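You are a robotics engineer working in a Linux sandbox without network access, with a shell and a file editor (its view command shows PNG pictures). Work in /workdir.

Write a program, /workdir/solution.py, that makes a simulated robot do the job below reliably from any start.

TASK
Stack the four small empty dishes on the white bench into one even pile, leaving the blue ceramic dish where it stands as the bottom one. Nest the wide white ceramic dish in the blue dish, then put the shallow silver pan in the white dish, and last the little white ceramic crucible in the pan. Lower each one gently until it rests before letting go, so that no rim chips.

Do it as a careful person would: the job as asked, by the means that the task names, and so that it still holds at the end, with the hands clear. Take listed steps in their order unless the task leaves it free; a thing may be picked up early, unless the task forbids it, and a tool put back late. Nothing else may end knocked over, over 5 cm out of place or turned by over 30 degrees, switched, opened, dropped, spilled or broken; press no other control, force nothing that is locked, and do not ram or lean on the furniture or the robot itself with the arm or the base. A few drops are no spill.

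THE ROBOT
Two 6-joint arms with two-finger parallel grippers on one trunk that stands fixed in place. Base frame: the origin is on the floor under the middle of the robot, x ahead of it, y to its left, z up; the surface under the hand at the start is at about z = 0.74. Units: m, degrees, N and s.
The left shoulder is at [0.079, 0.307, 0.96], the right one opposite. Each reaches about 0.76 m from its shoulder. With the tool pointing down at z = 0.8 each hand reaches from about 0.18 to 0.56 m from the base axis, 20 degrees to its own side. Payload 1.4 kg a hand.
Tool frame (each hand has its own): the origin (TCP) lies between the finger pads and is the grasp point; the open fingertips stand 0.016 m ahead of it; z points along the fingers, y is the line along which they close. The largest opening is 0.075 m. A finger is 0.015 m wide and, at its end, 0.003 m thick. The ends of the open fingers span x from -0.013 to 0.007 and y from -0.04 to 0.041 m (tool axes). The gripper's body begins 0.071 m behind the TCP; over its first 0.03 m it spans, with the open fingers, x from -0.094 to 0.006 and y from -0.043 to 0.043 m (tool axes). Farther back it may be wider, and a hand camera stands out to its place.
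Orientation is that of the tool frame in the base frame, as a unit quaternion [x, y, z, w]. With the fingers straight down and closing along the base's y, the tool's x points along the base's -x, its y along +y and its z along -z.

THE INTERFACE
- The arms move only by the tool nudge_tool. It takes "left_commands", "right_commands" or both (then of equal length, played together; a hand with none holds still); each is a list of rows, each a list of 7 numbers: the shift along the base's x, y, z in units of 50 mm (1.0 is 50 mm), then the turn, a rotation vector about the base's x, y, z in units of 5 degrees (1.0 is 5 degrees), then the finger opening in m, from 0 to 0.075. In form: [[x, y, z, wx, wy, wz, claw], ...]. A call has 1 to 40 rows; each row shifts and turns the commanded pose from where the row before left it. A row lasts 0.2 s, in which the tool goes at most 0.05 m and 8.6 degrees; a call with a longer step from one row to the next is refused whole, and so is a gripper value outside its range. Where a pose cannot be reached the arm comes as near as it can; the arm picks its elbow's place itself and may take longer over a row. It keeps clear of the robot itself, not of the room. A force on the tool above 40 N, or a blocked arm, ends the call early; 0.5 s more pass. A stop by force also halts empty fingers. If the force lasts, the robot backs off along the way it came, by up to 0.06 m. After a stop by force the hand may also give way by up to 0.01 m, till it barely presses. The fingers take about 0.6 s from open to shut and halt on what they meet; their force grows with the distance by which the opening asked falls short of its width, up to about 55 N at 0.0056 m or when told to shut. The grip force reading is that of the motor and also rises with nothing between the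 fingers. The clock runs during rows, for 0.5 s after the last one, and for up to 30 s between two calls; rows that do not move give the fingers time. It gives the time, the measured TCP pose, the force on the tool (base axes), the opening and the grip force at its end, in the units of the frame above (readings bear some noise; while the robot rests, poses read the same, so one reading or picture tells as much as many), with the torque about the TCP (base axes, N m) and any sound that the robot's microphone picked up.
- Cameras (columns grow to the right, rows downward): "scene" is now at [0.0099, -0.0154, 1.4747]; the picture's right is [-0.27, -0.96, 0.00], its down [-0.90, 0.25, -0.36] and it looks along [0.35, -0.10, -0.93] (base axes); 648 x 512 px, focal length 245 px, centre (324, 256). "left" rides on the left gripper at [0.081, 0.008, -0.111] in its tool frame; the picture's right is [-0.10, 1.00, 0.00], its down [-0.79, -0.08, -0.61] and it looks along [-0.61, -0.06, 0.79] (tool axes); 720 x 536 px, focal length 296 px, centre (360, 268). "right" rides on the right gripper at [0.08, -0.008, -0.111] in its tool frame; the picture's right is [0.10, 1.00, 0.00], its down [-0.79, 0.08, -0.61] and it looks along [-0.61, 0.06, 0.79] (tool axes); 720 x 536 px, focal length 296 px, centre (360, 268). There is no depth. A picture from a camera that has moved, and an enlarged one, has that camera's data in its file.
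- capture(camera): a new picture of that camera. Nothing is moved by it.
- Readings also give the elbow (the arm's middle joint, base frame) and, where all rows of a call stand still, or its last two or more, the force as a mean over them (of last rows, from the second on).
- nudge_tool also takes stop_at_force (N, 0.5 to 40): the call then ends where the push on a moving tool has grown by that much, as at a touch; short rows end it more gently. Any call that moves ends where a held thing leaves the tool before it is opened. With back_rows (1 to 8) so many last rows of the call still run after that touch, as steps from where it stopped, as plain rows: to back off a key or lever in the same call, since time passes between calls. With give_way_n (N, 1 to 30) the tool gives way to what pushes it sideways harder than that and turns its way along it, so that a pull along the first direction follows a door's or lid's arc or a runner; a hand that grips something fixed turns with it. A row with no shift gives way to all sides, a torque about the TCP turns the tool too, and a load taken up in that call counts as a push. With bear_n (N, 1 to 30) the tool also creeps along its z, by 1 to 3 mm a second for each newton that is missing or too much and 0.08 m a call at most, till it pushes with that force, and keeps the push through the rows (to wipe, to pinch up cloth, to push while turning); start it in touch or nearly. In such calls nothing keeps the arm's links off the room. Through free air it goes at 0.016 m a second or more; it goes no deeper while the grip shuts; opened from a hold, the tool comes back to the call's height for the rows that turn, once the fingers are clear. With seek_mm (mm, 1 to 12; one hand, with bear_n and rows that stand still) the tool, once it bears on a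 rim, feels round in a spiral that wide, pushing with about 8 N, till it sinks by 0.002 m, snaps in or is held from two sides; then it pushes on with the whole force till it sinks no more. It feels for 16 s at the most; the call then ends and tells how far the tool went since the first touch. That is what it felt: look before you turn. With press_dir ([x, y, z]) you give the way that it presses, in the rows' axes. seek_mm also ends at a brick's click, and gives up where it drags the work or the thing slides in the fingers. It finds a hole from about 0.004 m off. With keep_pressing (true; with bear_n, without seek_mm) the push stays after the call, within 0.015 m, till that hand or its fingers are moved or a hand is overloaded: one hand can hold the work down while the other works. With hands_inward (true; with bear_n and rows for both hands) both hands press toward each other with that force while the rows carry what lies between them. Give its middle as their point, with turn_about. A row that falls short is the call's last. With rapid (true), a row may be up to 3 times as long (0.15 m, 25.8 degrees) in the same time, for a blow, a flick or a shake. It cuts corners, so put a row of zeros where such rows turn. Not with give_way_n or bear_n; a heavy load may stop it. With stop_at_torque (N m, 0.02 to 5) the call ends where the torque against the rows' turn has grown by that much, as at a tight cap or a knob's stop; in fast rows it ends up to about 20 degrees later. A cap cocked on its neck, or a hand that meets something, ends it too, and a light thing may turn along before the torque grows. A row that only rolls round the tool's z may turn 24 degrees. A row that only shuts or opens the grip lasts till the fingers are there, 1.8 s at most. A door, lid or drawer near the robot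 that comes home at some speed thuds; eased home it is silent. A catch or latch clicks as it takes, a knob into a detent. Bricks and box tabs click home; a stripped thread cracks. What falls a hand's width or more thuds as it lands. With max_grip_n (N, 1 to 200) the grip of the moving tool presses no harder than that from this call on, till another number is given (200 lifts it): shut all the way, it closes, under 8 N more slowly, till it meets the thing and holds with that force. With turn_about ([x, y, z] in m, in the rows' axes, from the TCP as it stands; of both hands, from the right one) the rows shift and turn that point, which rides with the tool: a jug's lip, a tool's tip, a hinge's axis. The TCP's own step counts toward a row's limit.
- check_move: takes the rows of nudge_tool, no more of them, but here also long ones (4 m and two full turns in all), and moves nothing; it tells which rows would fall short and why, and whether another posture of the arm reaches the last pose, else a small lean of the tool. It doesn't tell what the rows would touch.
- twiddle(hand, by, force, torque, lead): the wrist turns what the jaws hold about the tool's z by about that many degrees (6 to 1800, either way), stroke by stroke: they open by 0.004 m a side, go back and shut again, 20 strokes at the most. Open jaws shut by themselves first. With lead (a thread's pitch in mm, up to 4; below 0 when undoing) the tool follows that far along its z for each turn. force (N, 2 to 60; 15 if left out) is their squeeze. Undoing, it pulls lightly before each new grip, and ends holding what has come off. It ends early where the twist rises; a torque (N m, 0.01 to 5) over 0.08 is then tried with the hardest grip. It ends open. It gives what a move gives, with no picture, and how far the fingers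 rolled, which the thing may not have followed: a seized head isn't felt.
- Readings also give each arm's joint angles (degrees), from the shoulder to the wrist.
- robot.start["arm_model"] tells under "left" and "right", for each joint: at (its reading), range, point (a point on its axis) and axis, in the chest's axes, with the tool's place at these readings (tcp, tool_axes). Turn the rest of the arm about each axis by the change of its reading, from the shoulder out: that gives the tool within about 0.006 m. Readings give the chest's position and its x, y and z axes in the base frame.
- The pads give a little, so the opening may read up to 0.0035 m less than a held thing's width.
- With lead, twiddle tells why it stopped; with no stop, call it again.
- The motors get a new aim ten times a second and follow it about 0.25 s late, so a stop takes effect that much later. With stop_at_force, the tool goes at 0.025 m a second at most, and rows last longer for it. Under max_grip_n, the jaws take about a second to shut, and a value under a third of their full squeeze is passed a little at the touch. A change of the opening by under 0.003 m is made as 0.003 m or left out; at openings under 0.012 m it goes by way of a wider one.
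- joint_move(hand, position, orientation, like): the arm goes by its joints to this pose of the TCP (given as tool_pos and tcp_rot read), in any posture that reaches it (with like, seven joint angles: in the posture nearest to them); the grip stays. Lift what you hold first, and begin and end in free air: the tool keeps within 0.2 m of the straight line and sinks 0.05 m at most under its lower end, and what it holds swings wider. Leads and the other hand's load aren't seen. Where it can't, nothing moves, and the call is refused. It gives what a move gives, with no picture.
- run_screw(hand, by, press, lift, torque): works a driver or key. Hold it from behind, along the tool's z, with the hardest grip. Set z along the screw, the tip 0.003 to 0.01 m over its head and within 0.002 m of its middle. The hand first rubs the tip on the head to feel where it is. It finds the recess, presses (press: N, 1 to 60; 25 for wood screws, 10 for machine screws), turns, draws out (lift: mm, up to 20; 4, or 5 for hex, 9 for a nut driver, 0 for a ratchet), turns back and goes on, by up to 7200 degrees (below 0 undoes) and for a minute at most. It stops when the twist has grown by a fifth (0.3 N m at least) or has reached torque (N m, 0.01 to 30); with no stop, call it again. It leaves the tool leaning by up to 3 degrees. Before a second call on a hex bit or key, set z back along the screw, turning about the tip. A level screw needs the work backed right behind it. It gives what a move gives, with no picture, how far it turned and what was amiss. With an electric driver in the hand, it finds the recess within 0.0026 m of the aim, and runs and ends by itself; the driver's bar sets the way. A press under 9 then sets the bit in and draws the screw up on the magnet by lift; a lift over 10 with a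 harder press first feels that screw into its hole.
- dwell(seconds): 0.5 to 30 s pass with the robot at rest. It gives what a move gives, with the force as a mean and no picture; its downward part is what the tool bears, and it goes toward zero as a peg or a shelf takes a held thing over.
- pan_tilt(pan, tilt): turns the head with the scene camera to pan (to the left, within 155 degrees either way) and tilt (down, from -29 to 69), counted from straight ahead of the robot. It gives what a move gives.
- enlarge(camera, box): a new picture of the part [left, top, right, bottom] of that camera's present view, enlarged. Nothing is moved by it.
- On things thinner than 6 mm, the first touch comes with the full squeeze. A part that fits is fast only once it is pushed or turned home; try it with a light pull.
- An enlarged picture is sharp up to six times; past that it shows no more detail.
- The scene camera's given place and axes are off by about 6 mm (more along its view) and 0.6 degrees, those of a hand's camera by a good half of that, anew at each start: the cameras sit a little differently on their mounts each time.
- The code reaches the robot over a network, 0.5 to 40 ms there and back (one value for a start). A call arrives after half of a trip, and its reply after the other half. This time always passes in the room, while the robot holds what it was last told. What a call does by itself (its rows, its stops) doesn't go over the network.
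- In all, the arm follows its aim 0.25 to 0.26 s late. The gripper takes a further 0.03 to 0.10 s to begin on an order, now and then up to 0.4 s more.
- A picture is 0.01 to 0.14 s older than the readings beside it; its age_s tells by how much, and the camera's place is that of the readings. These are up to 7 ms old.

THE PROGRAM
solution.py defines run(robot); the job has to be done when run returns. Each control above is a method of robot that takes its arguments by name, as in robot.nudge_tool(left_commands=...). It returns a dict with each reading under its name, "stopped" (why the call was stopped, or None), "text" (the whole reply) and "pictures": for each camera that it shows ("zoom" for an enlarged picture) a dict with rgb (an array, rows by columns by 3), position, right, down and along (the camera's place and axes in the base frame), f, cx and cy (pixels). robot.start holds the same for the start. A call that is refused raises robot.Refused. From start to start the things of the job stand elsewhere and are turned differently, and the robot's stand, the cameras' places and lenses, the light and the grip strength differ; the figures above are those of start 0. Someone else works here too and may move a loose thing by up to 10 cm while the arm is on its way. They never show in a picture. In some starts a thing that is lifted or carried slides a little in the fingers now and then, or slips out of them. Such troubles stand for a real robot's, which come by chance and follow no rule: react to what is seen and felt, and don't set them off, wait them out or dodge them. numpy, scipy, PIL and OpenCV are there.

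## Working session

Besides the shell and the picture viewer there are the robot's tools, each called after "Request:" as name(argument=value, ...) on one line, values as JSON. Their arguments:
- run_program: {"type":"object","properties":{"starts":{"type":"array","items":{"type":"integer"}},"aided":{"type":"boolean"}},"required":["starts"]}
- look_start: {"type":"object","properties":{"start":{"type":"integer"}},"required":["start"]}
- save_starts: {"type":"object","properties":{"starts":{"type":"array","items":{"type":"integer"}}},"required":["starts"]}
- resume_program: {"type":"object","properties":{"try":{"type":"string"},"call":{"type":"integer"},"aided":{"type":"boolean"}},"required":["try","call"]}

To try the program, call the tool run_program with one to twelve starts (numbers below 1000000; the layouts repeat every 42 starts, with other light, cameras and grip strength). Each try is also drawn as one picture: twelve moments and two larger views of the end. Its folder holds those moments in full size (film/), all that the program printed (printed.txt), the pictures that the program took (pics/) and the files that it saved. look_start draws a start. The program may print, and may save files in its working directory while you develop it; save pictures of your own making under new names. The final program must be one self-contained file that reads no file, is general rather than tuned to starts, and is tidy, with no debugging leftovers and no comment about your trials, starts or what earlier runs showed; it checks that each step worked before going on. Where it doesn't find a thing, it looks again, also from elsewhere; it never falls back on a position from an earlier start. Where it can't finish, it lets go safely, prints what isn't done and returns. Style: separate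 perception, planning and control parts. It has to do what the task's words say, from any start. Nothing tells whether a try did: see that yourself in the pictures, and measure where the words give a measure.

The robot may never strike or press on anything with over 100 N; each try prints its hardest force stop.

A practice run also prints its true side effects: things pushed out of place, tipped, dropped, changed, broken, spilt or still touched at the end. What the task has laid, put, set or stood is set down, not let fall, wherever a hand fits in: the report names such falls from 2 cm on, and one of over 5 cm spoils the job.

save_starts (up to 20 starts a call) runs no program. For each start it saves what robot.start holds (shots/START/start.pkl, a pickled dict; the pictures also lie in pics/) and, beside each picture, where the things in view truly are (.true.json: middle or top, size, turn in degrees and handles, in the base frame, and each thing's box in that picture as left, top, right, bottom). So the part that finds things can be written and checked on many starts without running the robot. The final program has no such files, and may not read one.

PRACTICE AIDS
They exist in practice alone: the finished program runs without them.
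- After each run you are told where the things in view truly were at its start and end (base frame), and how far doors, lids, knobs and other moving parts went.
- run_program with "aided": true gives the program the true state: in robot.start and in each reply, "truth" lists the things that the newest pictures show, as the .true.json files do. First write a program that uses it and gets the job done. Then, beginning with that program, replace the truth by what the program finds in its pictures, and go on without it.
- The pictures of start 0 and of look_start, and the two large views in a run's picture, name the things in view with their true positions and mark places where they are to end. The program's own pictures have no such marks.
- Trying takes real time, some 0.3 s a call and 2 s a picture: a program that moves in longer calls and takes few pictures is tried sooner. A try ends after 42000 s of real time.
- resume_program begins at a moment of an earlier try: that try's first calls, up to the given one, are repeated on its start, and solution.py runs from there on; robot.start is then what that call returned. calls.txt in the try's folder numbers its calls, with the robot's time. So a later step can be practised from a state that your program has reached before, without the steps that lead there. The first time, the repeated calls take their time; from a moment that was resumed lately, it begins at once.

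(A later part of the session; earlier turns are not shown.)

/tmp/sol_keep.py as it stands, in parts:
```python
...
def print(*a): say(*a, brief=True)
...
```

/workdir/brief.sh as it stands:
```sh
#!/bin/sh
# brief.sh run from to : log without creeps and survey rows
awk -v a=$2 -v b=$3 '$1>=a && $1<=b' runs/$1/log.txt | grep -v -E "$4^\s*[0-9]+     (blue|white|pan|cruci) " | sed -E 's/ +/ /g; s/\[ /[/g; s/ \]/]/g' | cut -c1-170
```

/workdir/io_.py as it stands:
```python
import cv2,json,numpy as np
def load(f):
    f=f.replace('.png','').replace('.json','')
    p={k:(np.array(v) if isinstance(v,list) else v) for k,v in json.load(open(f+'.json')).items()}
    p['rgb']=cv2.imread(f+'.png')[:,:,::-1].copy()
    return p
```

Request:
run_program(starts=[0,3,44,45,46,47,48,49,50,51,52,53], aided=true)

```text
start 0: the program ran to its end; ended at 287 s after 187 calls; force stops 0; side effects: none; picture: runs/025_start0/film.png
truly, at the start (base frame, m): etching dish middle [0.402, 0.08, 0.755], turned 170.0 degrees; rinsing dish middle [0.486, -0.155, 0.76], turned -118.0 degrees; weighing pan middle [0.375, -0.393, 0.748], turned -153.0 degrees; crucible middle [0.465, 0.193, 0.76], turned 143.0 degrees; lower grip lever middle [0.592, -0.231, 0.872], turned to 0.0 degrees (shut 0.0, open 55.0); upper left grip jaw middle [0.638, -0.314, 0.995], slid to 0.0 (shut 0.0, open 0.003); upper right grip jaw middle [0.638, -0.345, 0.995], slid to 0.0 (shut 0.0, open 0.003); sanding disc middle [0.635, 0.445, 0.965], turned to 0.0 degrees (shut 0.0, open 360.0); upper grip lever middle [0.592, -0.428, 0.922], turned to 0.0 degrees (shut 0.0, open 55.0); lower left grip jaw middle [0.638, -0.314, 0.859], slid to 0.0 (shut 0.0, open 0.003); belt sander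 power switch middle [0.67, 0.445, 0.799], turned to -0.0 degrees (shut 0.0, open 24.0); crosshead middle [0.642, -0.335, 1.219], slid to -0.0 (shut 0.0, open 0.28); belt tension lever middle [0.692, 0.255, 0.944], turned to -0.0 degrees (shut 0.0, open 40.0)
truly, at the end (base frame, m): etching dish middle [0.486, -0.155, 0.78], turned 144.0 degrees; rinsing dish middle [0.486, -0.155, 0.76], turned -118.0 degrees; weighing pan middle [0.488, -0.155, 0.776], turned -113.0 degrees; crucible middle [0.489, -0.153, 0.793], turned 156.0 degrees; upper grip lever middle [0.592, -0.428, 0.922], turned to 0.0 degrees (shut 0.0, open 55.0); crosshead down button middle [0.512, -0.742, 0.998], slid to -0.0 (shut 0.0, open 0.004); crosshead up button middle [0.512, -0.742, 1.04], slid to -0.0 (shut 0.0, open 0.004); tensile test button middle [0.512, -0.742, 0.945], slid to -0.0 (shut 0.0, open 0.004); sanding disc middle [0.635, 0.445, 0.965], turned to 0.0 degrees (shut 0.0, open 360.0)
truly, parts that move: lower grip lever turns from 0 (shut) to 55 (open) degrees: 0 at the start, 0 to 0 on the way, 0 at the end; upper left grip jaw slides from 0 (shut) to 3 (open) mm: 0 at the start, 0 to 0 on the way, 0 at the end; upper right grip jaw slides from 0 (shut) to 3 (open) mm: 0 at the start, 0 to 0 on the way, 0 at the end; sanding disc turns from 0 (shut) to 360 (open) degrees: 0 at the start, 0 to 0 on the way, 0 at the end; upper grip lever turns from 0 (shut) to 55 (open) degrees: 0 at the start, 0 to 0 on the way, 0 at the end; lower left grip jaw slides from 0 (shut) to 3 (open) mm: 0 at the start, 0 to 0 on the way, 0 at the end; belt sander power switch turns from 0 (shut) to 24 (open) degrees: -0 at the start, -0 to -0 on the way, -0 at the end; crosshead slides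 from 0 (shut) to 280 (open) mm: -0 at the start, -0 to -0 on the way, -0 at the end
 60 Looking again: the right arm stopped: stopped in row 13 (right hand): the held thing left the tool; the commanded pose is now the measured one.
119 PLAN crucible left 1.00 [-18.   0.] [0. 0.] RELAY [404.  -8. 780.]
187 The four dishes are in one even pile.
187 END off [ 0  0 15] [2 0 3] [ 3  2 33]

start 3: the program ran to its end; ended at 307 s after 201 calls; force stops 0; side effects: none; picture: runs/025_start3/film.png
truly, at the start (base frame, m): etching dish middle [0.498, 0.138, 0.755], turned -49.0 degrees; rinsing dish middle [0.585, -0.04, 0.76], turned -7.0 degrees; weighing pan middle [0.522, -0.184, 0.748], turned -100.0 degrees; crucible middle [0.456, 0.33, 0.76], turned -155.0 degrees; lower grip lever middle [0.692, -0.281, 0.872], turned to 0.0 degrees (shut 0.0, open 55.0)
truly, at the end (base frame, m): etching dish middle [0.584, -0.04, 0.782], turned -73.0 degrees; rinsing dish middle [0.584, -0.04, 0.76], turned -7.0 degrees; weighing pan middle [0.585, -0.04, 0.778], turned -97.0 degrees; crucible middle [0.585, -0.039, 0.795], turned 173.0 degrees
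truly, parts that move: lower grip lever turns from 0 (shut) to 55 (open) degrees: 0 at the start, 0 to 0 on the way, 0 at the end; lower left grip jaw slides from 0 (shut) to 3 (open) mm: 0 at the start, 0 to 0 on the way, 0 at the end; lower right grip jaw slides from 0 (shut) to 3 (open) mm: 0 at the start, 0 to 0 on the way, 0 at the end; upper grip lever turns from 0 (shut) to 55 (open) degrees: 0 at the start, 0 to 0 on the way, 0 at the end; upper left grip jaw slides from 0 (shut) to 3 (open) mm: 0 at the start, 0 to 0 on the way, 0 at the end; upper right grip jaw slides from 0 (shut) to 3 (open) mm: 0 at the start, 0 to 0 on the way, 0 at the end; belt tension lever turns from 0 (shut) to 40 (open) degrees: -0 at the start, -0 to -0 on the way, -0 at the end; sanding disc turns from 0 (shut) to 360 (open) degrees: 0 at the start, 0 to 0 on the way, 0 at the end
116 PLAN crucible left 0.85 [-28.   0.] [  0. -24.] RELAY [500.  64. 780.]
201 The four dishes are in one even pile.
201 END off [ 0  0 17] [1 0 5] [ 1  1 35]

start 44: the program ran to its end; ended at 239 s after 167 calls; force stops 0; side effects: none; picture: runs/025_start44/film.png
truly, at the start (base frame, m): etching dish middle [0.578, 0.11, 0.755], turned -131.0 degrees; rinsing dish middle [0.527, -0.07, 0.76], turned -138.0 degrees; weighing pan middle [0.511, -0.269, 0.748], turned 180.0 degrees; crucible middle [0.615, 0.252, 0.76], turned -129.0 degrees; lower grip lever middle [0.692, -0.181, 0.872], turned to 0.0 degrees (shut 0.0, open 55.0)
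truly, at the end (base frame, m): etching dish middle [0.527, -0.069, 0.782], turned -153.0 degrees; rinsing dish middle [0.527, -0.069, 0.76], turned -137.0 degrees; weighing pan middle [0.528, -0.067, 0.778], turned -164.0 degrees; crucible middle [0.525, -0.068, 0.795], turned -153.0 degrees
truly, parts that move: lower grip lever turns from 0 (shut) to 55 (open) degrees: 0 at the start, 0 to 0 on the way, 0 at the end; belt tension lever turns from 0 (shut) to 40 (open) degrees: -0 at the start, -0 to -0 on the way, -0 at the end; sanding disc turns from 0 (shut) to 360 (open) degrees: 0 at the start, 0 to 0 on the way, 0 at the end; belt sander power switch turns from 0 (shut) to 24 (open) degrees: -0 at the start, -0 to -0 on the way, -0 at the end; lower left grip jaw slides from 0 (shut) to 3 (open) mm: 0 at the start, 0 to 0 on the way, 0 at the end; lower right grip jaw slides from 0 (shut) to 3 (open) mm: 0 at the start, 0 to 0 on the way, 0 at the end; upper left grip jaw slides from 0 (shut) to 3 (open) mm: 0 at the start, 0 to 0 on the way, 0 at the end; upper right grip jaw slides from 0 (shut) to 3 (open) mm: 0 at the start, 0 to 0 on the way, 0 at the end
167 The four dishes are in one even pile.
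167 END off [ 0  0 17] [1 2 5] [-2  1 35]

start 45: the program ran to its end; ended at 474 s after 307 calls; force stops 0; side effects: none; picture: runs/025_start45/film.png
truly, at the start (base frame, m): etching dish middle [0.498, 0.138, 0.755], turned -49.0 degrees; rinsing dish middle [0.585, -0.04, 0.76], turned -7.0 degrees; weighing pan middle [0.522, -0.184, 0.748], turned -100.0 degrees; crucible middle [0.456, 0.33, 0.76], turned -155.0 degrees; lower grip lever middle [0.692, -0.281, 0.872], turned to 0.0 degrees (shut 0.0, open 55.0)
truly, at the end (base frame, m): etching dish middle [0.584, -0.039, 0.781], turned -65.0 degrees; rinsing dish middle [0.584, -0.039, 0.76], turned -7.0 degrees; weighing pan middle [0.584, -0.039, 0.777], turned -98.0 degrees; crucible middle [0.584, -0.039, 0.794], turned 165.0 degrees
truly, parts that move: lower grip lever turns from 0 (shut) to 55 (open) degrees: 0 at the start, 0 to 0 on the way, 0 at the end; lower left grip jaw slides from 0 (shut) to 3 (open) mm: 0 at the start, 0 to 0 on the way, 0 at the end; lower right grip jaw slides from 0 (shut) to 3 (open) mm: 0 at the start, 0 to 0 on the way, 0 at the end; upper grip lever turns from 0 (shut) to 55 (open) degrees: 0 at the start, 0 to 0 on the way, 0 at the end; upper left grip jaw slides from 0 (shut) to 3 (open) mm: 0 at the start, 0 to 0 on the way, 0 at the end; upper right grip jaw slides from 0 (shut) to 3 (open) mm: 0 at the start, 0 to 0 on the way, 0 at the end; belt tension lever turns from 0 (shut) to 40 (open) degrees: -0 at the start, -0 to -0 on the way, -0 at the end; sanding disc turns from 0 (shut) to 360 (open) degrees: 0 at the start, 0 to 0 on the way, 0 at the end
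 25 Looking again: the right arm stopped: stopped in row 6 (right hand): the held thing left the tool; the commanded pose is now the measured one.
180 Looking again: a way is out of reach of the left arm.
215 Looking again: a way is out of reach of the left arm.
250 Looking again: a way is out of reach of the left arm.
260 Looking again: the crucible is not where it was.
307 The four dishes are in one even pile.
307 END off [ 0  0 16] [0 0 4] [ 0  0 34]

start 46: the program ran to its end; ended at 302 s after 194 calls; force stops 0; side effects: none; picture: runs/025_start46/film.png
truly, at the start (base frame, m): etching dish middle [0.494, -0.036, 0.755], turned -64.0 degrees; rinsing dish middle [0.58, -0.218, 0.76], turned -174.0 degrees; weighing pan middle [0.524, -0.5, 0.748], turned -172.0 degrees; crucible middle [0.435, 0.142, 0.76], turned 148.0 degrees; upper grip lever middle [0.642, -0.378, 0.922], turned to 0.0 degrees (shut 0.0, open 55.0); lower grip lever middle [0.642, -0.181, 0.872], turned to 0.0 degrees (shut 0.0, open 55.0); upper right grip jaw middle [0.688, -0.295, 0.995], slid to 0.0 (shut 0.0, open 0.003); upper left grip jaw middle [0.688, -0.264, 0.995], slid to 0.0 (shut 0.0, open 0.003); lower right grip jaw middle [0.688, -0.295, 0.859], slid to 0.0 (shut 0.0, open 0.003); sanding disc middle [0.685, 0.495, 0.965], turned to 0.0 degrees (shut 0.0, open 360.0); lower left grip jaw middle [0.688, -0.264, 0.859], slid to 0.0 (shut 0.0, open 0.003); belt tension lever middle [0.742, 0.305, 0.944], turned to -0.0 degrees (shut 0.0, open 40.0)
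truly, at the end (base frame, m): etching dish middle [0.579, -0.219, 0.78], turned -75.0 degrees; rinsing dish middle [0.578, -0.219, 0.76], turned -174.0 degrees; weighing pan middle [0.58, -0.219, 0.776], turned -132.0 degrees; crucible middle [0.58, -0.22, 0.792], turned 147.0 degrees; crosshead down button middle [0.562, -0.693, 0.998], slid to -0.0 (shut 0.0, open 0.004); crosshead up button middle [0.562, -0.693, 1.04], slid to -0.0 (shut 0.0, open 0.004); tensile test button middle [0.562, -0.693, 0.945], slid to -0.0 (shut 0.0, open 0.004); upper grip lever middle [0.642, -0.378, 0.922], turned to 0.0 degrees (shut 0.0, open 55.0)
truly, parts that move: upper grip lever turns from 0 (shut) to 55 (open) degrees: 0 at the start, 0 to 0 on the way, 0 at the end; lower grip lever turns from 0 (shut) to 55 (open) degrees: 0 at the start, 0 to 0 on the way, 0 at the end; upper right grip jaw slides from 0 (shut) to 3 (open) mm: 0 at the start, 0 to 0 on the way, 0 at the end; upper left grip jaw slides from 0 (shut) to 3 (open) mm: 0 at the start, 0 to 0 on the way, 0 at the end; lower right grip jaw slides from 0 (shut) to 3 (open) mm: 0 at the start, 0 to 0 on the way, 0 at the end; sanding disc turns from 0 (shut) to 360 (open) degrees: 0 at the start, 0 to 0 on the way, 0 at the end; lower left grip jaw slides from 0 (shut) to 3 (open) mm: 0 at the start, 0 to 0 on the way, 0 at the end; belt tension lever turns from 0 (shut) to 40 (open) degrees: -0 at the start, -0 to -0 on the way, -0 at the end
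116 Looking again: the crucible is not where it was.
123 PLAN crucible left 0.90 [-18.   0.] [  0. -24.] RELAY [452.  -8. 780.]
194 The four dishes are in one even pile.
194 END off [ 1  0 15] [2 0 3] [ 2 -1 32]

start 47: the program ran to its end; ended at 218 s after 142 calls; force stops 0; side effects: none; picture: runs/025_start47/film.png
truly, at the start (base frame, m): etching dish middle [0.574, 0.094, 0.755], turned 172.0 degrees; rinsing dish middle [0.483, -0.101, 0.76], turned 27.0 degrees; weighing pan middle [0.559, -0.324, 0.748], turned -130.0 degrees; crucible middle [0.446, 0.24, 0.76], turned 62.0 degrees; lower grip lever middle [0.692, -0.281, 0.872], turned to 0.0 degrees (shut 0.0, open 55.0); upper left grip jaw middle [0.738, -0.364, 0.995], slid to 0.0 (shut 0.0, open 0.003); upper right grip jaw middle [0.738, -0.395, 0.995], slid to 0.0 (shut 0.0, open 0.003); upper grip lever middle [0.692, -0.478, 0.922], turned to 0.0 degrees (shut 0.0, open 55.0)
truly, at the end (base frame, m): etching dish middle [0.482, -0.1, 0.78], turned 152.0 degrees; rinsing dish middle [0.482, -0.1, 0.76], turned 27.0 degrees; weighing pan middle [0.483, -0.1, 0.776], turned -116.0 degrees; crucible middle [0.482, -0.102, 0.792], turned 26.0 degrees
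truly, parts that move: lower grip lever turns from 0 (shut) to 55 (open) degrees: 0 at the start, 0 to 0 on the way, 0 at the end; upper left grip jaw slides from 0 (shut) to 3 (open) mm: 0 at the start, 0 to 0 on the way, 0 at the end; upper right grip jaw slides from 0 (shut) to 3 (open) mm: 0 at the start, 0 to 0 on the way, 0 at the end; upper grip lever turns from 0 (shut) to 55 (open) degrees: 0 at the start, 0 to 0 on the way, 0 at the end; sanding disc turns from 0 (shut) to 360 (open) degrees: 0 at the start, 0 to 0 on the way, 0 at the end; belt sander power switch turns from 0 (shut) to 24 (open) degrees: -0 at the start, -0 to -0 on the way, -0 at the end; belt tension lever turns from 0 (shut) to 40 (open) degrees: -0 at the start, -0 to -0 on the way, -0 at the end; lower left grip jaw slides from 0 (shut) to 3 (open) mm: 0 at the start, 0 to 0 on the way, 0 at the end
142 The four dishes are in one even pile.
142 END off [ 0  0 15] [1 0 3] [ 0 -2 32]

start 48: the program ran to its end; ended at 276 s after 184 calls; force stops 0; side effects: none; picture: runs/025_start48/film.png
truly, at the start (base frame, m): etching dish middle [0.464, 0.025, 0.755], turned 86.0 degrees; rinsing dish middle [0.486, -0.178, 0.76], turned -61.0 degrees; weighing pan middle [0.367, -0.367, 0.748], turned 164.0 degrees; crucible middle [0.519, 0.158, 0.76], turned 118.0 degrees; upper grip lever middle [0.592, -0.378, 0.922], turned to 0.0 degrees (shut 0.0, open 55.0); lower grip lever middle [0.592, -0.181, 0.872], turned to 0.0 degrees (shut 0.0, open 55.0); sanding disc middle [0.635, 0.495, 0.965], turned to 0.0 degrees (shut 0.0, open 360.0); upper left grip jaw middle [0.638, -0.264, 0.995], slid to 0.0 (shut 0.0, open 0.003); upper right grip jaw middle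 [0.638, -0.295, 0.995], slid to 0.0 (shut 0.0, open 0.003); lower left grip jaw middle [0.638, -0.264, 0.859], slid to 0.0 (shut 0.0, open 0.003); lower right grip jaw middle [0.638, -0.295, 0.859], slid to 0.0 (shut 0.0, open 0.003); belt tension lever middle [0.692, 0.305, 0.944], turned to -0.0 degrees (shut 0.0, open 40.0); crosshead middle [0.642, -0.285, 1.219], slid to -0.0 (shut 0.0, open 0.28)
truly, at the end (base frame, m): etching dish middle [0.488, -0.18, 0.781], turned 72.0 degrees; rinsing dish middle [0.488, -0.18, 0.76], turned -62.0 degrees; weighing pan middle [0.49, -0.179, 0.777], turned 151.0 degrees; crucible middle [0.491, -0.179, 0.794], turned 112.0 degrees; upper grip lever middle [0.592, -0.378, 0.922], turned to 0.0 degrees (shut 0.0, open 55.0); crosshead down button middle [0.512, -0.693, 0.998], slid to -0.0 (shut 0.0, open 0.004); tensile test button middle [0.512, -0.693, 0.945], slid to -0.0 (shut 0.0, open 0.004); test speed dial middle [0.508, -0.706, 0.852], turned to 120.0 degrees (shut 0.0, open 240.0); sanding disc middle [0.635, 0.495, 0.965], turned to 0.0 degrees (shut 0.0, open 360.0)
truly, parts that move: upper grip lever turns from 0 (shut) to 55 (open) degrees: 0 at the start, 0 to 0 on the way, 0 at the end; lower grip lever turns from 0 (shut) to 55 (open) degrees: 0 at the start, 0 to 0 on the way, 0 at the end; sanding disc turns from 0 (shut) to 360 (open) degrees: 0 at the start, 0 to 0 on the way, 0 at the end; upper left grip jaw slides from 0 (shut) to 3 (open) mm: 0 at the start, 0 to 0 on the way, 0 at the end; upper right grip jaw slides from 0 (shut) to 3 (open) mm: 0 at the start, 0 to 0 on the way, 0 at the end; lower left grip jaw slides from 0 (shut) to 3 (open) mm: 0 at the start, 0 to 0 on the way,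 0 at the end; lower right grip jaw slides from 0 (shut) to 3 (open) mm: 0 at the start, 0 to 0 on the way, 0 at the end; belt tension lever turns from 0 (shut) to 40 (open) degrees: -0 at the start, -0 to -0 on the way, -0 at the end
 12 calibrate right [ 500. -320.  740.] False [0. 0. 0.]
117 PLAN crucible left 1.00 [-18.   0.] [0. 0.] RELAY [404.  -8. 780.]
184 The four dishes are in one even pile.
184 END off [ 0  0 16] [2 1 4] [ 3  1 34]

start 49: the program ran to its end; ended at 276 s after 177 calls; force stops 0; side effects: none; picture: runs/025_start49/film.png
truly, at the start (base frame, m): etching dish middle [0.543, 0.028, 0.755], turned 170.0 degrees; rinsing dish middle [0.553, -0.147, 0.76], turned -154.0 degrees; weighing pan middle [0.42, -0.301, 0.748], turned 36.0 degrees; crucible middle [0.566, 0.23, 0.76], turned -91.0 degrees; lower grip lever middle [0.642, -0.231, 0.872], turned to 0.0 degrees (shut 0.0, open 55.0); upper left grip jaw middle [0.688, -0.314, 0.995], slid to 0.0 (shut 0.0, open 0.003); upper right grip jaw middle [0.688, -0.345, 0.995], slid to 0.0 (shut 0.0, open 0.003); upper grip lever middle [0.642, -0.428, 0.922], turned to 0.0 degrees (shut 0.0, open 55.0); belt tension lever middle [0.742, 0.255, 0.944], turned to -0.0 degrees (shut 0.0, open 40.0)
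truly, at the end (base frame, m): etching dish middle [0.55, -0.149, 0.781], turned 147.0 degrees; rinsing dish middle [0.55, -0.149, 0.76], turned -154.0 degrees; weighing pan middle [0.552, -0.148, 0.777], turned 68.0 degrees; crucible middle [0.55, -0.149, 0.794], turned -68.0 degrees; upper grip lever middle [0.642, -0.428, 0.922], turned to 0.0 degrees (shut 0.0, open 55.0)
truly, parts that move: lower grip lever turns from 0 (shut) to 55 (open) degrees: 0 at the start, 0 to 0 on the way, 0 at the end; upper left grip jaw slides from 0 (shut) to 3 (open) mm: 0 at the start, 0 to 0 on the way, 0 at the end; upper right grip jaw slides from 0 (shut) to 3 (open) mm: 0 at the start, 0 to 0 on the way, 0 at the end; upper grip lever turns from 0 (shut) to 55 (open) degrees: 0 at the start, 0 to 0 on the way, 0 at the end; belt tension lever turns from 0 (shut) to 40 (open) degrees: -0 at the start, -0 to -0 on the way, -0 at the end; lower right grip jaw slides from 0 (shut) to 3 (open) mm: 0 at the start, 0 to 0 on the way, 0 at the end; lower left grip jaw slides from 0 (shut) to 3 (open) mm: 0 at the start, 0 to 0 on the way, 0 at the end; test speed dial turns from 0 (shut) to 240 (open) degrees: 120 at the start, 120 to 120 on the way, 120 at the end
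104 PLAN crucible left 0.90 [-28.   0.] [0. 0.] RELAY [452.  -8. 780.]
177 The four dishes are in one even pile.
177 END off [ 0  0 16] [2 1 4] [ 0  0 34]

start 50: the program ran to its end; ended at 209 s after 141 calls; force stops 0; side effects: none; picture: runs/025_start50/film.png
truly, at the start (base frame, m): etching dish middle [0.544, -0.044, 0.755], turned -9.0 degrees; rinsing dish middle [0.586, -0.269, 0.76], turned 87.0 degrees; weighing pan middle [0.489, -0.516, 0.748], turned -143.0 degrees; crucible middle [0.444, 0.117, 0.76], turned -107.0 degrees; lower grip lever middle [0.692, -0.281, 0.872], turned to 0.0 degrees (shut 0.0, open 55.0); sanding disc middle [0.735, 0.395, 0.965], turned to 0.0 degrees (shut 0.0, open 360.0); upper grip lever middle [0.692, -0.478, 0.922], turned to 0.0 degrees (shut 0.0, open 55.0); upper left grip jaw middle [0.738, -0.364, 0.995], slid to 0.0 (shut 0.0, open 0.003); upper right grip jaw middle [0.738, -0.395, 0.995], slid to 0.0 (shut 0.0, open 0.003)
truly, at the end (base frame, m): etching dish middle [0.585, -0.27, 0.78], turned -36.0 degrees; rinsing dish middle [0.585, -0.27, 0.76], turned 88.0 degrees; weighing pan middle [0.587, -0.27, 0.777], turned -134.0 degrees; crucible middle [0.588, -0.27, 0.793], turned -131.0 degrees
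truly, parts that move: lower grip lever turns from 0 (shut) to 55 (open) degrees: 0 at the start, 0 to 0 on the way, 0 at the end; sanding disc turns from 0 (shut) to 360 (open) degrees: 0 at the start, 0 to 0 on the way, 0 at the end; upper grip lever turns from 0 (shut) to 55 (open) degrees: 0 at the start, 0 to 0 on the way, 0 at the end; upper left grip jaw slides from 0 (shut) to 3 (open) mm: 0 at the start, 0 to 0 on the way, 0 at the end; upper right grip jaw slides from 0 (shut) to 3 (open) mm: 0 at the start, 0 to 0 on the way, 0 at the end; lower right grip jaw slides from 0 (shut) to 3 (open) mm: 0 at the start, 0 to 0 on the way, 0 at the end; lower left grip jaw slides from 0 (shut) to 3 (open) mm: 0 at the start, 0 to 0 on the way, 0 at the end; belt tension lever turns from 0 (shut) to 40 (open) degrees: -0 at the start, -0 to -0 on the way, -0 at the end
141 The four dishes are in one even pile.
141 END off [ 0  0 15] [2 0 4] [ 3  0 33]

start 51: the program ran to its end; ended at 233 s after 152 calls; force stops 0; side effects: none; picture: runs/025_start51/film.png
truly, at the start (base frame, m): etching dish middle [0.59, 0.082, 0.755], turned 112.0 degrees; rinsing dish middle [0.496, -0.131, 0.76], turned -81.0 degrees; weighing pan middle [0.569, -0.342, 0.748], turned -56.0 degrees; crucible middle [0.454, 0.269, 0.76], turned 113.0 degrees; lower grip lever middle [0.692, -0.231, 0.872], turned to 0.0 degrees (shut 0.0, open 55.0); upper left grip jaw middle [0.738, -0.314, 0.995], slid to 0.0 (shut 0.0, open 0.003); upper right grip jaw middle [0.738, -0.345, 0.995], slid to 0.0 (shut 0.0, open 0.003); upper grip lever middle [0.692, -0.428, 0.922], turned to 0.0 degrees (shut 0.0, open 55.0)
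truly, at the end (base frame, m): etching dish middle [0.495, -0.129, 0.779], turned 76.0 degrees; rinsing dish middle [0.495, -0.129, 0.76], turned -80.0 degrees; weighing pan middle [0.497, -0.127, 0.775], turned -42.0 degrees; crucible middle [0.496, -0.129, 0.791], turned 53.0 degrees
truly, parts that move: lower grip lever turns from 0 (shut) to 55 (open) degrees: 0 at the start, 0 to 0 on the way, 0 at the end; upper left grip jaw slides from 0 (shut) to 3 (open) mm: 0 at the start, 0 to 0 on the way, 0 at the end; upper right grip jaw slides from 0 (shut) to 3 (open) mm: 0 at the start, 0 to 0 on the way, 0 at the end; upper grip lever turns from 0 (shut) to 55 (open) degrees: 0 at the start, 0 to 0 on the way, 0 at the end; sanding disc turns from 0 (shut) to 360 (open) degrees: 0 at the start, 0 to 0 on the way, 0 at the end; belt sander power switch turns from 0 (shut) to 24 (open) degrees: -0 at the start, -0 to -0 on the way, -0 at the end; belt tension lever turns from 0 (shut) to 40 (open) degrees: -0 at the start, -0 to -0 on the way, -0 at the end; lower left grip jaw slides from 0 (shut) to 3 (open) mm: 0 at the start, 0 to 0 on the way, 0 at the end
152 The four dishes are in one even pile.
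152 END off [ 0  0 14] [2 2 2] [ 1  0 31]

start 52: the program ran to its end; ended at 241 s after 160 calls; force stops 0; side effects: none; picture: runs/025_start52/film.png
truly, at the start (base frame, m): etching dish middle [0.495, -0.037, 0.755], turned 4.0 degrees; rinsing dish middle [0.521, -0.249, 0.76], turned -87.0 degrees; weighing pan middle [0.451, -0.429, 0.748], turned -66.0 degrees; crucible middle [0.465, 0.102, 0.76], turned -62.0 degrees; sanding disc middle [0.685, 0.445, 0.965], turned to 0.0 degrees (shut 0.0, open 360.0); lower grip lever middle [0.642, -0.231, 0.872], turned to 0.0 degrees (shut 0.0, open 55.0); upper grip lever middle [0.642, -0.428, 0.922], turned to 0.0 degrees (shut 0.0, open 55.0); upper left grip jaw middle [0.688, -0.314, 0.995], slid to 0.0 (shut 0.0, open 0.003); upper right grip jaw middle [0.688, -0.345, 0.995], slid to 0.0 (shut 0.0, open 0.003); lower left grip jaw middle [0.688, -0.314, 0.859], slid to 0.0 (shut 0.0, open 0.003); lower right grip jaw middle [0.688, -0.345, 0.859], slid to 0.0 (shut 0.0, open 0.003); belt sander power switch middle [0.72, 0.445, 0.799], turned to -0.0 degrees (shut 0.0, open 24.0)
truly, at the end (base frame, m): etching dish middle [0.521, -0.25, 0.778], turned -12.0 degrees; rinsing dish middle [0.521, -0.25, 0.76], turned -87.0 degrees; weighing pan middle [0.523, -0.251, 0.775], turned -56.0 degrees; crucible middle [0.521, -0.25, 0.791], turned -98.0 degrees; upper grip lever middle [0.642, -0.428, 0.922], turned to 0.0 degrees (shut 0.0, open 55.0)
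truly, parts that move: sanding disc turns from 0 (shut) to 360 (open) degrees: 0 at the start, 0 to 0 on the way, 0 at the end; lower grip lever turns from 0 (shut) to 55 (open) degrees: 0 at the start, 0 to 0 on the way, 0 at the end; upper grip lever turns from 0 (shut) to 55 (open) degrees: 0 at the start, 0 to 0 on the way, 0 at the end; upper left grip jaw slides from 0 (shut) to 3 (open) mm: 0 at the start, 0 to 0 on the way, 0 at the end; upper right grip jaw slides from 0 (shut) to 3 (open) mm: 0 at the start, 0 to 0 on the way, 0 at the end; lower left grip jaw slides from 0 (shut) to 3 (open) mm: 0 at the start, 0 to 0 on the way, 0 at the end; lower right grip jaw slides from 0 (shut) to 3 (open) mm: 0 at the start, 0 to 0 on the way, 0 at the end; belt sander power switch turns from 0 (shut) to 24 (open) degrees: -0 at the start, -0 to -0 on the way, -0 at the end
 24 Looking again: the right arm stopped: stopped in row 10 (right hand): the held thing left the tool; the commanded pose is now the measured one.
160 The four dishes are in one even pile.
160 END off [ 0  0 13] [ 2 -1  2] [ 0  0 31]

start 53: the program ran to its end; ended at 256 s after 176 calls; force stops 0; side effects: none; picture: runs/025_start53/film.png
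truly, at the start (base frame, m): etching dish middle [0.554, 0.094, 0.755], turned -36.0 degrees; rinsing dish middle [0.485, -0.122, 0.76], turned 14.0 degrees; weighing pan middle [0.558, -0.305, 0.748], turned -87.0 degrees; crucible middle [0.535, 0.296, 0.76], turned 131.0 degrees; lower grip lever middle [0.642, -0.231, 0.872], turned to 0.0 degrees (shut 0.0, open 55.0); sanding disc middle [0.685, 0.445, 0.965], turned to 0.0 degrees (shut 0.0, open 360.0); upper left grip jaw middle [0.688, -0.314, 0.995], slid to 0.0 (shut 0.0, open 0.003); upper right grip jaw middle [0.688, -0.345, 0.995], slid to 0.0 (shut 0.0, open 0.003)
truly, at the end (base frame, m): etching dish middle [0.485, -0.122, 0.779], turned -87.0 degrees; rinsing dish middle [0.485, -0.122, 0.76], turned 14.0 degrees; weighing pan middle [0.487, -0.122, 0.775], turned -33.0 degrees; crucible middle [0.488, -0.122, 0.792], turned 74.0 degrees; upper grip lever middle [0.642, -0.428, 0.922], turned to 0.0 degrees (shut 0.0, open 55.0)
truly, parts that move: lower grip lever turns from 0 (shut) to 55 (open) degrees: 0 at the start, 0 to 0 on the way, 0 at the end; sanding disc turns from 0 (shut) to 360 (open) degrees: 0 at the start, 0 to 0 on the way, 0 at the end; upper left grip jaw slides from 0 (shut) to 3 (open) mm: 0 at the start, 0 to 0 on the way, 0 at the end; upper right grip jaw slides from 0 (shut) to 3 (open) mm: 0 at the start, 0 to 0 on the way, 0 at the end; belt sander power switch turns from 0 (shut) to 24 (open) degrees: -0 at the start, -0 to -0 on the way, -0 at the end; belt tension lever turns from 0 (shut) to 40 (open) degrees: -0 at the start, -0 to -0 on the way, -0 at the end; lower left grip jaw slides from 0 (shut) to 3 (open) mm: 0 at the start, 0 to 0 on the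 way, 0 at the end; lower right grip jaw slides from 0 (shut) to 3 (open) mm: 0 at the start, 0 to 0 on the way, 0 at the end
 65 Looking again: the right arm stopped: stopped in row 10 (right hand): the held thing left the tool; the commanded pose is now the measured one.
176 The four dishes are in one even pile.
176 END off [ 0  0 14] [2 0 2] [ 3  0 32]
```

```bash
cd /workdir && ./brief.sh 025_start45 135 262 'creep|fit|follow|' | head -90
```

```text
136 panlook 0.54 0.67 rel [1.6 0.4 -12.] true [1. 0. -12.2] tips [-27.3 -9.5 -4.9]
138 panlook 0.53 0.65 rel [0.4 0.4 -11.9] true [0. 0. -12.2] tips [-27.5 -8.9 -4.8]
141 travel lead [-0.5 -0.2 0.4 -0.4 -0.4 -0.3] q [-39 -7 107 81 90 -39] off [0.1 0. -0.1 0. -0.4 -0.3]
146 SURVEY pile 3
146 PLAN crucible left 0.25 [-38. 0.] [-24. -36.] 
147 travel lead [0. 0.9 -0.8 -0.6 -0.5 0.] q [10 29 101 36 90 -1] off [0. 0. 0. 0. 0. 0.]
148 fingers (0.06,) 0.0598 0.0
150 fingers (0.02,) 0.0199 0.1
151 calibrate left [524. 208. 740.] True [-0.3 -0.5 1.3]
152 travel lead [0.2 1.2 -0.5 -0.2 -0.9 -0.4] q [-16 6 136 6 68 -33] off [0. 0. 0. 0. 0. 0.]
162 fingers (0.0, 7) 0.0395 16.3
166 travel lead [0.4 1.2 -1.5 0.7 -0.3 0.3] q [-7 25 124 2 76 -28] off [0.2 0.5 -0.9 0.5 -0.7 0.]
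177 RELEASE crucible T[459. 329. 760.] foot 0.74 tilt 1
179 fingers (0.0548, 5) 0.0546 0.1
180 Looking again: a way is out of reach of the left arm.
181 travel lead [0.5 1. -1.2 0.8 0.1 0.4] q [-40 -8 108 80 90 -40] off [0.1 0.4 -1. 0.5 -0.7 -0.]
186 SURVEY pile 3
186 PLAN crucible left 0.23 [-38. 0.] [-24. -36.] 
187 travel lead [0.1 1.2 -0.8 -0.2 -0.8 0.] q [-16 7 136 6 68 -33] off [0.1 0.4 -1. 0.5 -0.7 -0.]
196 fingers (0.0, 7) 0.0385 16.3
200 travel lead [0.5 1.5 -2.1 0.9 -0.2 0.1] q [-8 26 123 3 74 -28] off [0.2 0.8 -1.4 0.9 -0.7 -0.]
212 RELEASE crucible T[463. 329. 760.] foot 0.74 tilt 1
214 fingers (0.0545, 5) 0.0546 0.0
215 Looking again: a way is out of reach of the left arm.
216 travel lead [0.4 1.1 -1.2 0.6 -0. 0.2] q [-40 -9 108 80 90 -39] off [0.3 0.7 -1.5 1. -0.7 -0.]
221 SURVEY pile 3
221 PLAN crucible left 0.27 [-38. 0.] [-24. -36.] 
222 travel lead [0.4 1.4 -1.3 0.3 -0.6 0.] q [-16 7 136 6 68 -33] off [0.3 0.7 -1.5 1. -0.7 -0.]
231 fingers (0.0, 7) 0.0381 16.0
235 travel lead [0.6 1.5 -2. 0.8 -0.3 0.5] q [-7 25 123 0 75 -28] off [0.4 1.1 -1.5 0.8 -0.4 0.1]
247 RELEASE crucible T[466. 326. 761.] foot 0.74 tilt 2
249 fingers (0.0541, 5) 0.0542 0.0
250 Looking again: a way is out of reach of the left arm.
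251 travel lead [0.8 1.2 -1.5 0.8 -0.3 0.6] q [-40 -9 109 80 90 -40] off [0.4 1. -1.8 0.8 -0.4 0.1]
256 SURVEY pile 3
256 PLAN crucible left 0.25 [-38. 0.] [-24. -36.] 
257 travel lead [0.1 2.1 -1.7 -0. -1. -0.1] q [-15 7 135 6 68 -32] off [0.4 1. -1.8 0.8 -0.4 0.1]
260 Looking again: the crucible is not where it was.
261 travel lead [0.7 1.2 -1.2 0.3 -0.2 0.8] q [-40 -9 108 80 90 -40] off [0.4 1. -1.9 0.9 -0.4 0.1]
```

```bash
cd /workdir && cat t8.py; cat t9.py | head -30; python3 -c "
import pickle
s=pickle.load(open('shots/3/start.pkl','rb')); print(s['arm_model']['left'])"; grep -n "" runs/025_start45/log.txt | sed -n '/ 146 SURVEY\|:146 SURVEY/,+6p'; ./brief.sh 025_start45 152 180 'follow|'
```

```text
# offline plan check over all layouts
exec(open('main.py').read())
import pickle,json,time,sys
np.set_printoptions(precision=0,suppress=True,linewidth=200)
N={'rinsing dish':BLUE,'etching dish':WHITE,'weighing pan':PAN,'crucible':CRUCIBLE}
class S(Survey):
    def __init__(s,T,disc):
        s.pile=[standing(BLUE,T['rinsing dish'])]; s.loose={N[n]:standing(N[n],T[n]) for n in list(N)[1:]}; s.grid=bench_grid(s.STEP); s.edge=disc[0]-.323
        ys=s.grid[0,:,1]; s.back=np.where(ys<disc[1]-.42,disc[0]-.045,disc[0]+.02); s.back[ys<disc[1]-1.15]=disc[0]-.125
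        s.blocks=[Block(disc + [-0.152, -0.082, -0.05], disc + [0.1, 0.082, -0.02])]
    def room_at(s,p): return np.maximum(np.minimum(p[...,0]-s.edge,s.back[s._cell(p)[1]]-p[...,0]),0)
for k in (range(int(sys.argv[1]),int(sys.argv[2])) if len(sys.argv)==3 else map(int,sys.argv[1].split(','))):
    d=pickle.load(open(f'shots/{k}/start.pkl','rb')); T={}
    for c in ['scene','left','right']:
        for t in json.load(open(f'shots/{k}/pics/000_{c}.true.json'))['things']: T[t['name']]=np.array(t['centre'])
    B={h:Kinematics(d['arm_model'][h],np.array(d['chest position'])) for h in('left','right')}
    disc=np.r_[T['lower grip lever'][:2]+[.043,.676] if 'lower grip lever' in T else T['upper grip lever'][:2]+[.043,.873] if 'upper grip lever' in T else [.735,.545],.953]
    s=S(T,disc); line=f'{k:2d} '; t0=time.process_time()
    while len(s.pile)<4:
        sh=PILE[len(s.pile)]
        try: p=plan_transfer(B,s,sh,Counter())
        except Trouble as e: line+=str(e); break
        b=B[p.side]; home=np.array([.2,.45 if p.side=='left' else -.45,1]); q=b.solve(home,Arm.DOWN,b.rest)
        P,R=p.grip.pose(p.dish,p.take_from); end=p.goal.moved(UP*.05); P2,R2=p.grip.pose(p.goal,p.put_from)
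        up=p.grip.dish.carried_by(*p.grip.raised(CLEAR,P,R))
        poses=[(b.gate(P),R),p.grip.raised(HOVER,P,R),(P,R),*[p.grip.pose(*w) for w in carry_way(s,p.grip,up,p.take_from,end,p.put_from)],(P2,R2),(P2-.07*R2[:,2],R2),(b.gate(P2),R2),(home,Arm.DOWN)]
        r=b.route(q,poses,.03); H=hand_points(sh.open_to); gaps=[s.fixture_gap(a+H@t.T)*1000 for a,t in poses]
        line+=f"{sh.name[:3]} {p.side[0]} {p.merit:.2f} {np.degrees(np.arcsin(p.grip.dish.axis[:2])).sum():+3.0f} {np.degrees(p.take_from):+3.0f}{np.degrees(p.put_from):+4.0f} g{min(gaps):.0f}{'' if r else ' NOROUTE'} | "
        if p.base is None: s.loose[sh]=p.goal; line+=f'via {p.goal.centre[:2]*1000} '
        else: s.pile.append(p.goal); del s.loose[sh]
    print(line,f'{time.process_time()-t0:.0f}s',flush=True)
exec(open('main.py').read())
import sys,glob
from io_ import load
np.set_printoptions(precision=2,suppress=True,linewidth=200)
def views(run):
    for f in sorted(glob.glob(f'runs/{run}/pics/*_scene.png'))[1:]:
        n=int(f.split('/')[-1][:3]); yield n,View(load(f)),[View(load(f'runs/{run}/pics/{n+k:03d}_zoom')) for k in(1,2,3)]
if __name__=="__main__":
  for n,w,cs in list(views(sys.argv[1]))[int(sys.argv[2]):int(sys.argv[3])]:
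    S=Survey.__new__(Survey); S.wide,S.close_ups=w,cs; S.grid=bench_grid(S.STEP); S.pile=[];S.loose={}
    m=S.grid[(np.abs(S.grid[..., 0] - 0.48) < 0.06) & (np.abs(S.grid[..., 1]) < 0.4)]; S.bench_colour=np.median(w.colours(m[None])[0],0)
    print(n)
    for sh in(BLUE,WHITE):
        res=[]
        for k,v in enumerate(cs):
            for p in ring_peaks(v,sh):
                d=refine(v,p,lean=.02)
                if d.score>.35:
                    rings=np.concatenate([spokes(d.axis,24)*s for s in(.3,.6,.85)]); b=standing(BLUE,v.at_height(d.centre,BENCH+.055)); r=spokes(UP,72); near=r[r@unit((v.eye-b.centre)*[1,1,0])>.7]
                    print('  ',sh.name[:3],k,round(d.score,2),d.centre,np.array(tone(v,d.centre+sh.radius*rings,S.bench_colour)),'wall',np.array([tone(v,b.centre+near*(.0598-.0098*t)-UP*.04*t,S.bench_colour)[1] for t in(0,.25,.5,.75)]))
{'at': [-35.05, 5.19, 0.0, 91.74, 82.72, 90.19, -34.85], 'range': [[-148.0, 173.0], [-88.0, 118.0], [0.0, 0.0], [2.0, 175.0], [-88.0, 88.0], [2.0, 178.0], [-118.0, 118.0]], 'point': [[0.06, 0.3, -0.0409], [0.0764, 0.3115, 0.0], [0.0764, 0.3115, 0.0], [0.0959, 0.3252, 0.2629], [0.301, 0.469, 0.2929], [0.3337, 0.492, 0.2191], [0.3014, 0.4695, 0.1836]], 'axis': [[0.0, 0.0, -1.0], [-0.5743, 0.8186, 0.0], [0.0, 0.0, 0.0], [-0.5743, 0.8186, 0.0], [-0.5743, 0.8186, 0.0], [0.8186, 0.5743, 0.0061], [-0.0031, -0.0062, 1.0]], 'slides': [False, False, False, False, False, False, False], 'tcp': [0.2578, 0.4702, 0.0525], 'tool_axes': [[-1.0, -0.0035, -0.0031], [-0.0035, 1.0, 0.0062], [0.0031, 0.0062, -1.0]]}
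206:146 SURVEY pile 3
207:146     blue  0.00 [581.  -39.2 780. ] 0.0 T[584. -39. 760.] foot 0.74 tilt 0
208:146     white 0.68 [581.  -39.2 795.5] 0.0 T[584. -39. 781.] foot 0.764 tilt 1
209:146     pan 0.56 [580.4 -38.6 784. ] 0.0 T[584. -39. 777.] foot 0.768 tilt 1
210:146     cruci 0.65 [451.9 326.8 780. ] 0.0 T[456. 330. 760.] foot 0.74 tilt 0
211:146 PLAN crucible left 0.25 [-38.   0.] [-24. -36.] 
212:147     travel lead [ 0.   0.9 -0.8 -0.6 -0.5  0. ] q [ 10  29 101  36  90  -1] off [0. 0. 0. 0. 0. 0.]
152 travel lead [0.2 1.2 -0.5 -0.2 -0.9 -0.4] q [-16 6 136 6 68 -33] off [0. 0. 0. 0. 0. 0.]
153 fit cruci 0.53 [454.5 331. 769.] moved [2.6 4.2 -11.] tilt [2.5 0.6] T[456. 330. 760.] foot 0.74 tilt 0
154 creep z 795.4 err [-5.4 2.2 -0.7] [0.5 0.3 0.6] F [-3.9, 0.0, 1.1] w 0.0637
155 creep z 794.6 err [-2.6 0.7 -1.5] [0.3 0.2 0.4] F [-5.8, -2.0, 1.3] w 0.0637
156 creep z 795.5 err [-0.5 0.8 -0.6] [0.4 0. 0.3] F [-3.2, 0.6, 1.1] w 0.0637
157 fit cruci 0.46 [457.7 326.5 772.6] moved [-0. -5.3 1.2] tilt [1. -2.9] T[456. 330. 760.] foot 0.74 tilt 0
158 creep z 800.4 err [1.6 -1. 1.6] [-0.2 -0.4 -0.4] F [0.0, 0.1, -3.2] w 0.0637
159 fit cruci 0.46 [459.1 326.5 773.9] moved [1. 1.2 -0.1] tilt [1.5 1.2] T[456. 330. 760.] foot 0.74 tilt 0
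160 creep z 763.2 err [-0.3 0.7 -1.3] [-0. -0.3 0.3] F [-4.6, -0.5, -0.4] w 0.0637
161 fit cruci 0.58 [457.8 327.5 774.8] moved [-2. 0.4 0.3] tilt [-2.5 0.7] T[456. 330. 760.] foot 0.74 tilt 0
162 fingers (0.0, 7) 0.0395 16.3
163 creep z 789.4 err [0.4 1. -0.1] [0.1 -0.3 0.2] F [3.3, -0.4, -3.0] w 0.0399
164 fit cruci 0.55 [441.6 338. 796.5] moved [-0.5 2.3 -3.] tilt [0.1 2.9] T[441. 339. 783.] foot 0.762 tilt 2
165 creep z 804.4 err [-0.7 -0.4 0.] [0.1 -0.3 0.] F [-0.1, -0.1, -2.5] w 0.0399
166 travel lead [0.4 1.2 -1.5 0.7 -0.3 0.3] q [-7 25 124 2 76 -28] off [0.2 0.5 -0.9 0.5 -0.7 0.]
167 creep z 790.8 err [-1.8 -0.5 -1.6] [-0.1 0.3 -0.1] F [-3.6, 0.2, 0.5] w 0.0392
168 creep z 789.6 err [1.8 -1.3 0.2] [-0.2 -0.4 0.] F [-1.2, 1.1, -0.7] w 0.0388
169 creep z 785.0 err [-0.7 0.4 -0.4] [-0.3 -0.1 0.2] F [-0.3, -0.7, 1.3] w 0.0388
170 creep z 783.1 err [0.5 -0.9 0.7] [-0.3 -0.3 0.1] F [-1.6, 0.5, 0.5] w 0.0388
171 creep z 780.4 err [1.8 -0.3 1.] [-0.3 -0.4 0.1] F [-2.3, -0.7, 1.7] w 0.0388
172 creep z 776.4 err [-0.2 -0.6 0.] [-0.3 -0.1 0.2] F [0.1, 1.1, 2.3] w 0.0388
173 creep z 773.9 err [0.2 -1.1 0.5] [-0.3 -0.1 0.2] F [-0.4, 0.0, 2.4] w 0.0388
174 creep z 771.5 err [0.7 -0.5 1.1] [-0.3 -0.1 0.1] F [-2.6, -1.3, 1.3] w 0.0388
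175 creep z 767.0 err [-1.6 -1.6 -0.4] [-0.4 0.1 0.] F [0.9, 0.3, 0.8] w 0.0388
176 creep z 766.3 err [1.3 -0.1 1.9] [-0.5 -0.2 0.4] F [0.4, 0.7, 3.3] w 0.0388
177 creep z 766.3 err [2.9 -1.3 4.9] [-0.3 -1.1 -0.2] F [-2.5, -0.3, 4.1] w 0.0388
177 RELEASE crucible T[459. 329. 760.] foot 0.74 tilt 1
179 fingers (0.0548, 5) 0.0546 0.1
180 creep z 795.6 err [1.3 1.1 0.7] [0.2 -0.5 0.2] F [3.8, -0.2, -2.0] w 0.0546
180 Looking again: a way is out of reach of the left arm.
```

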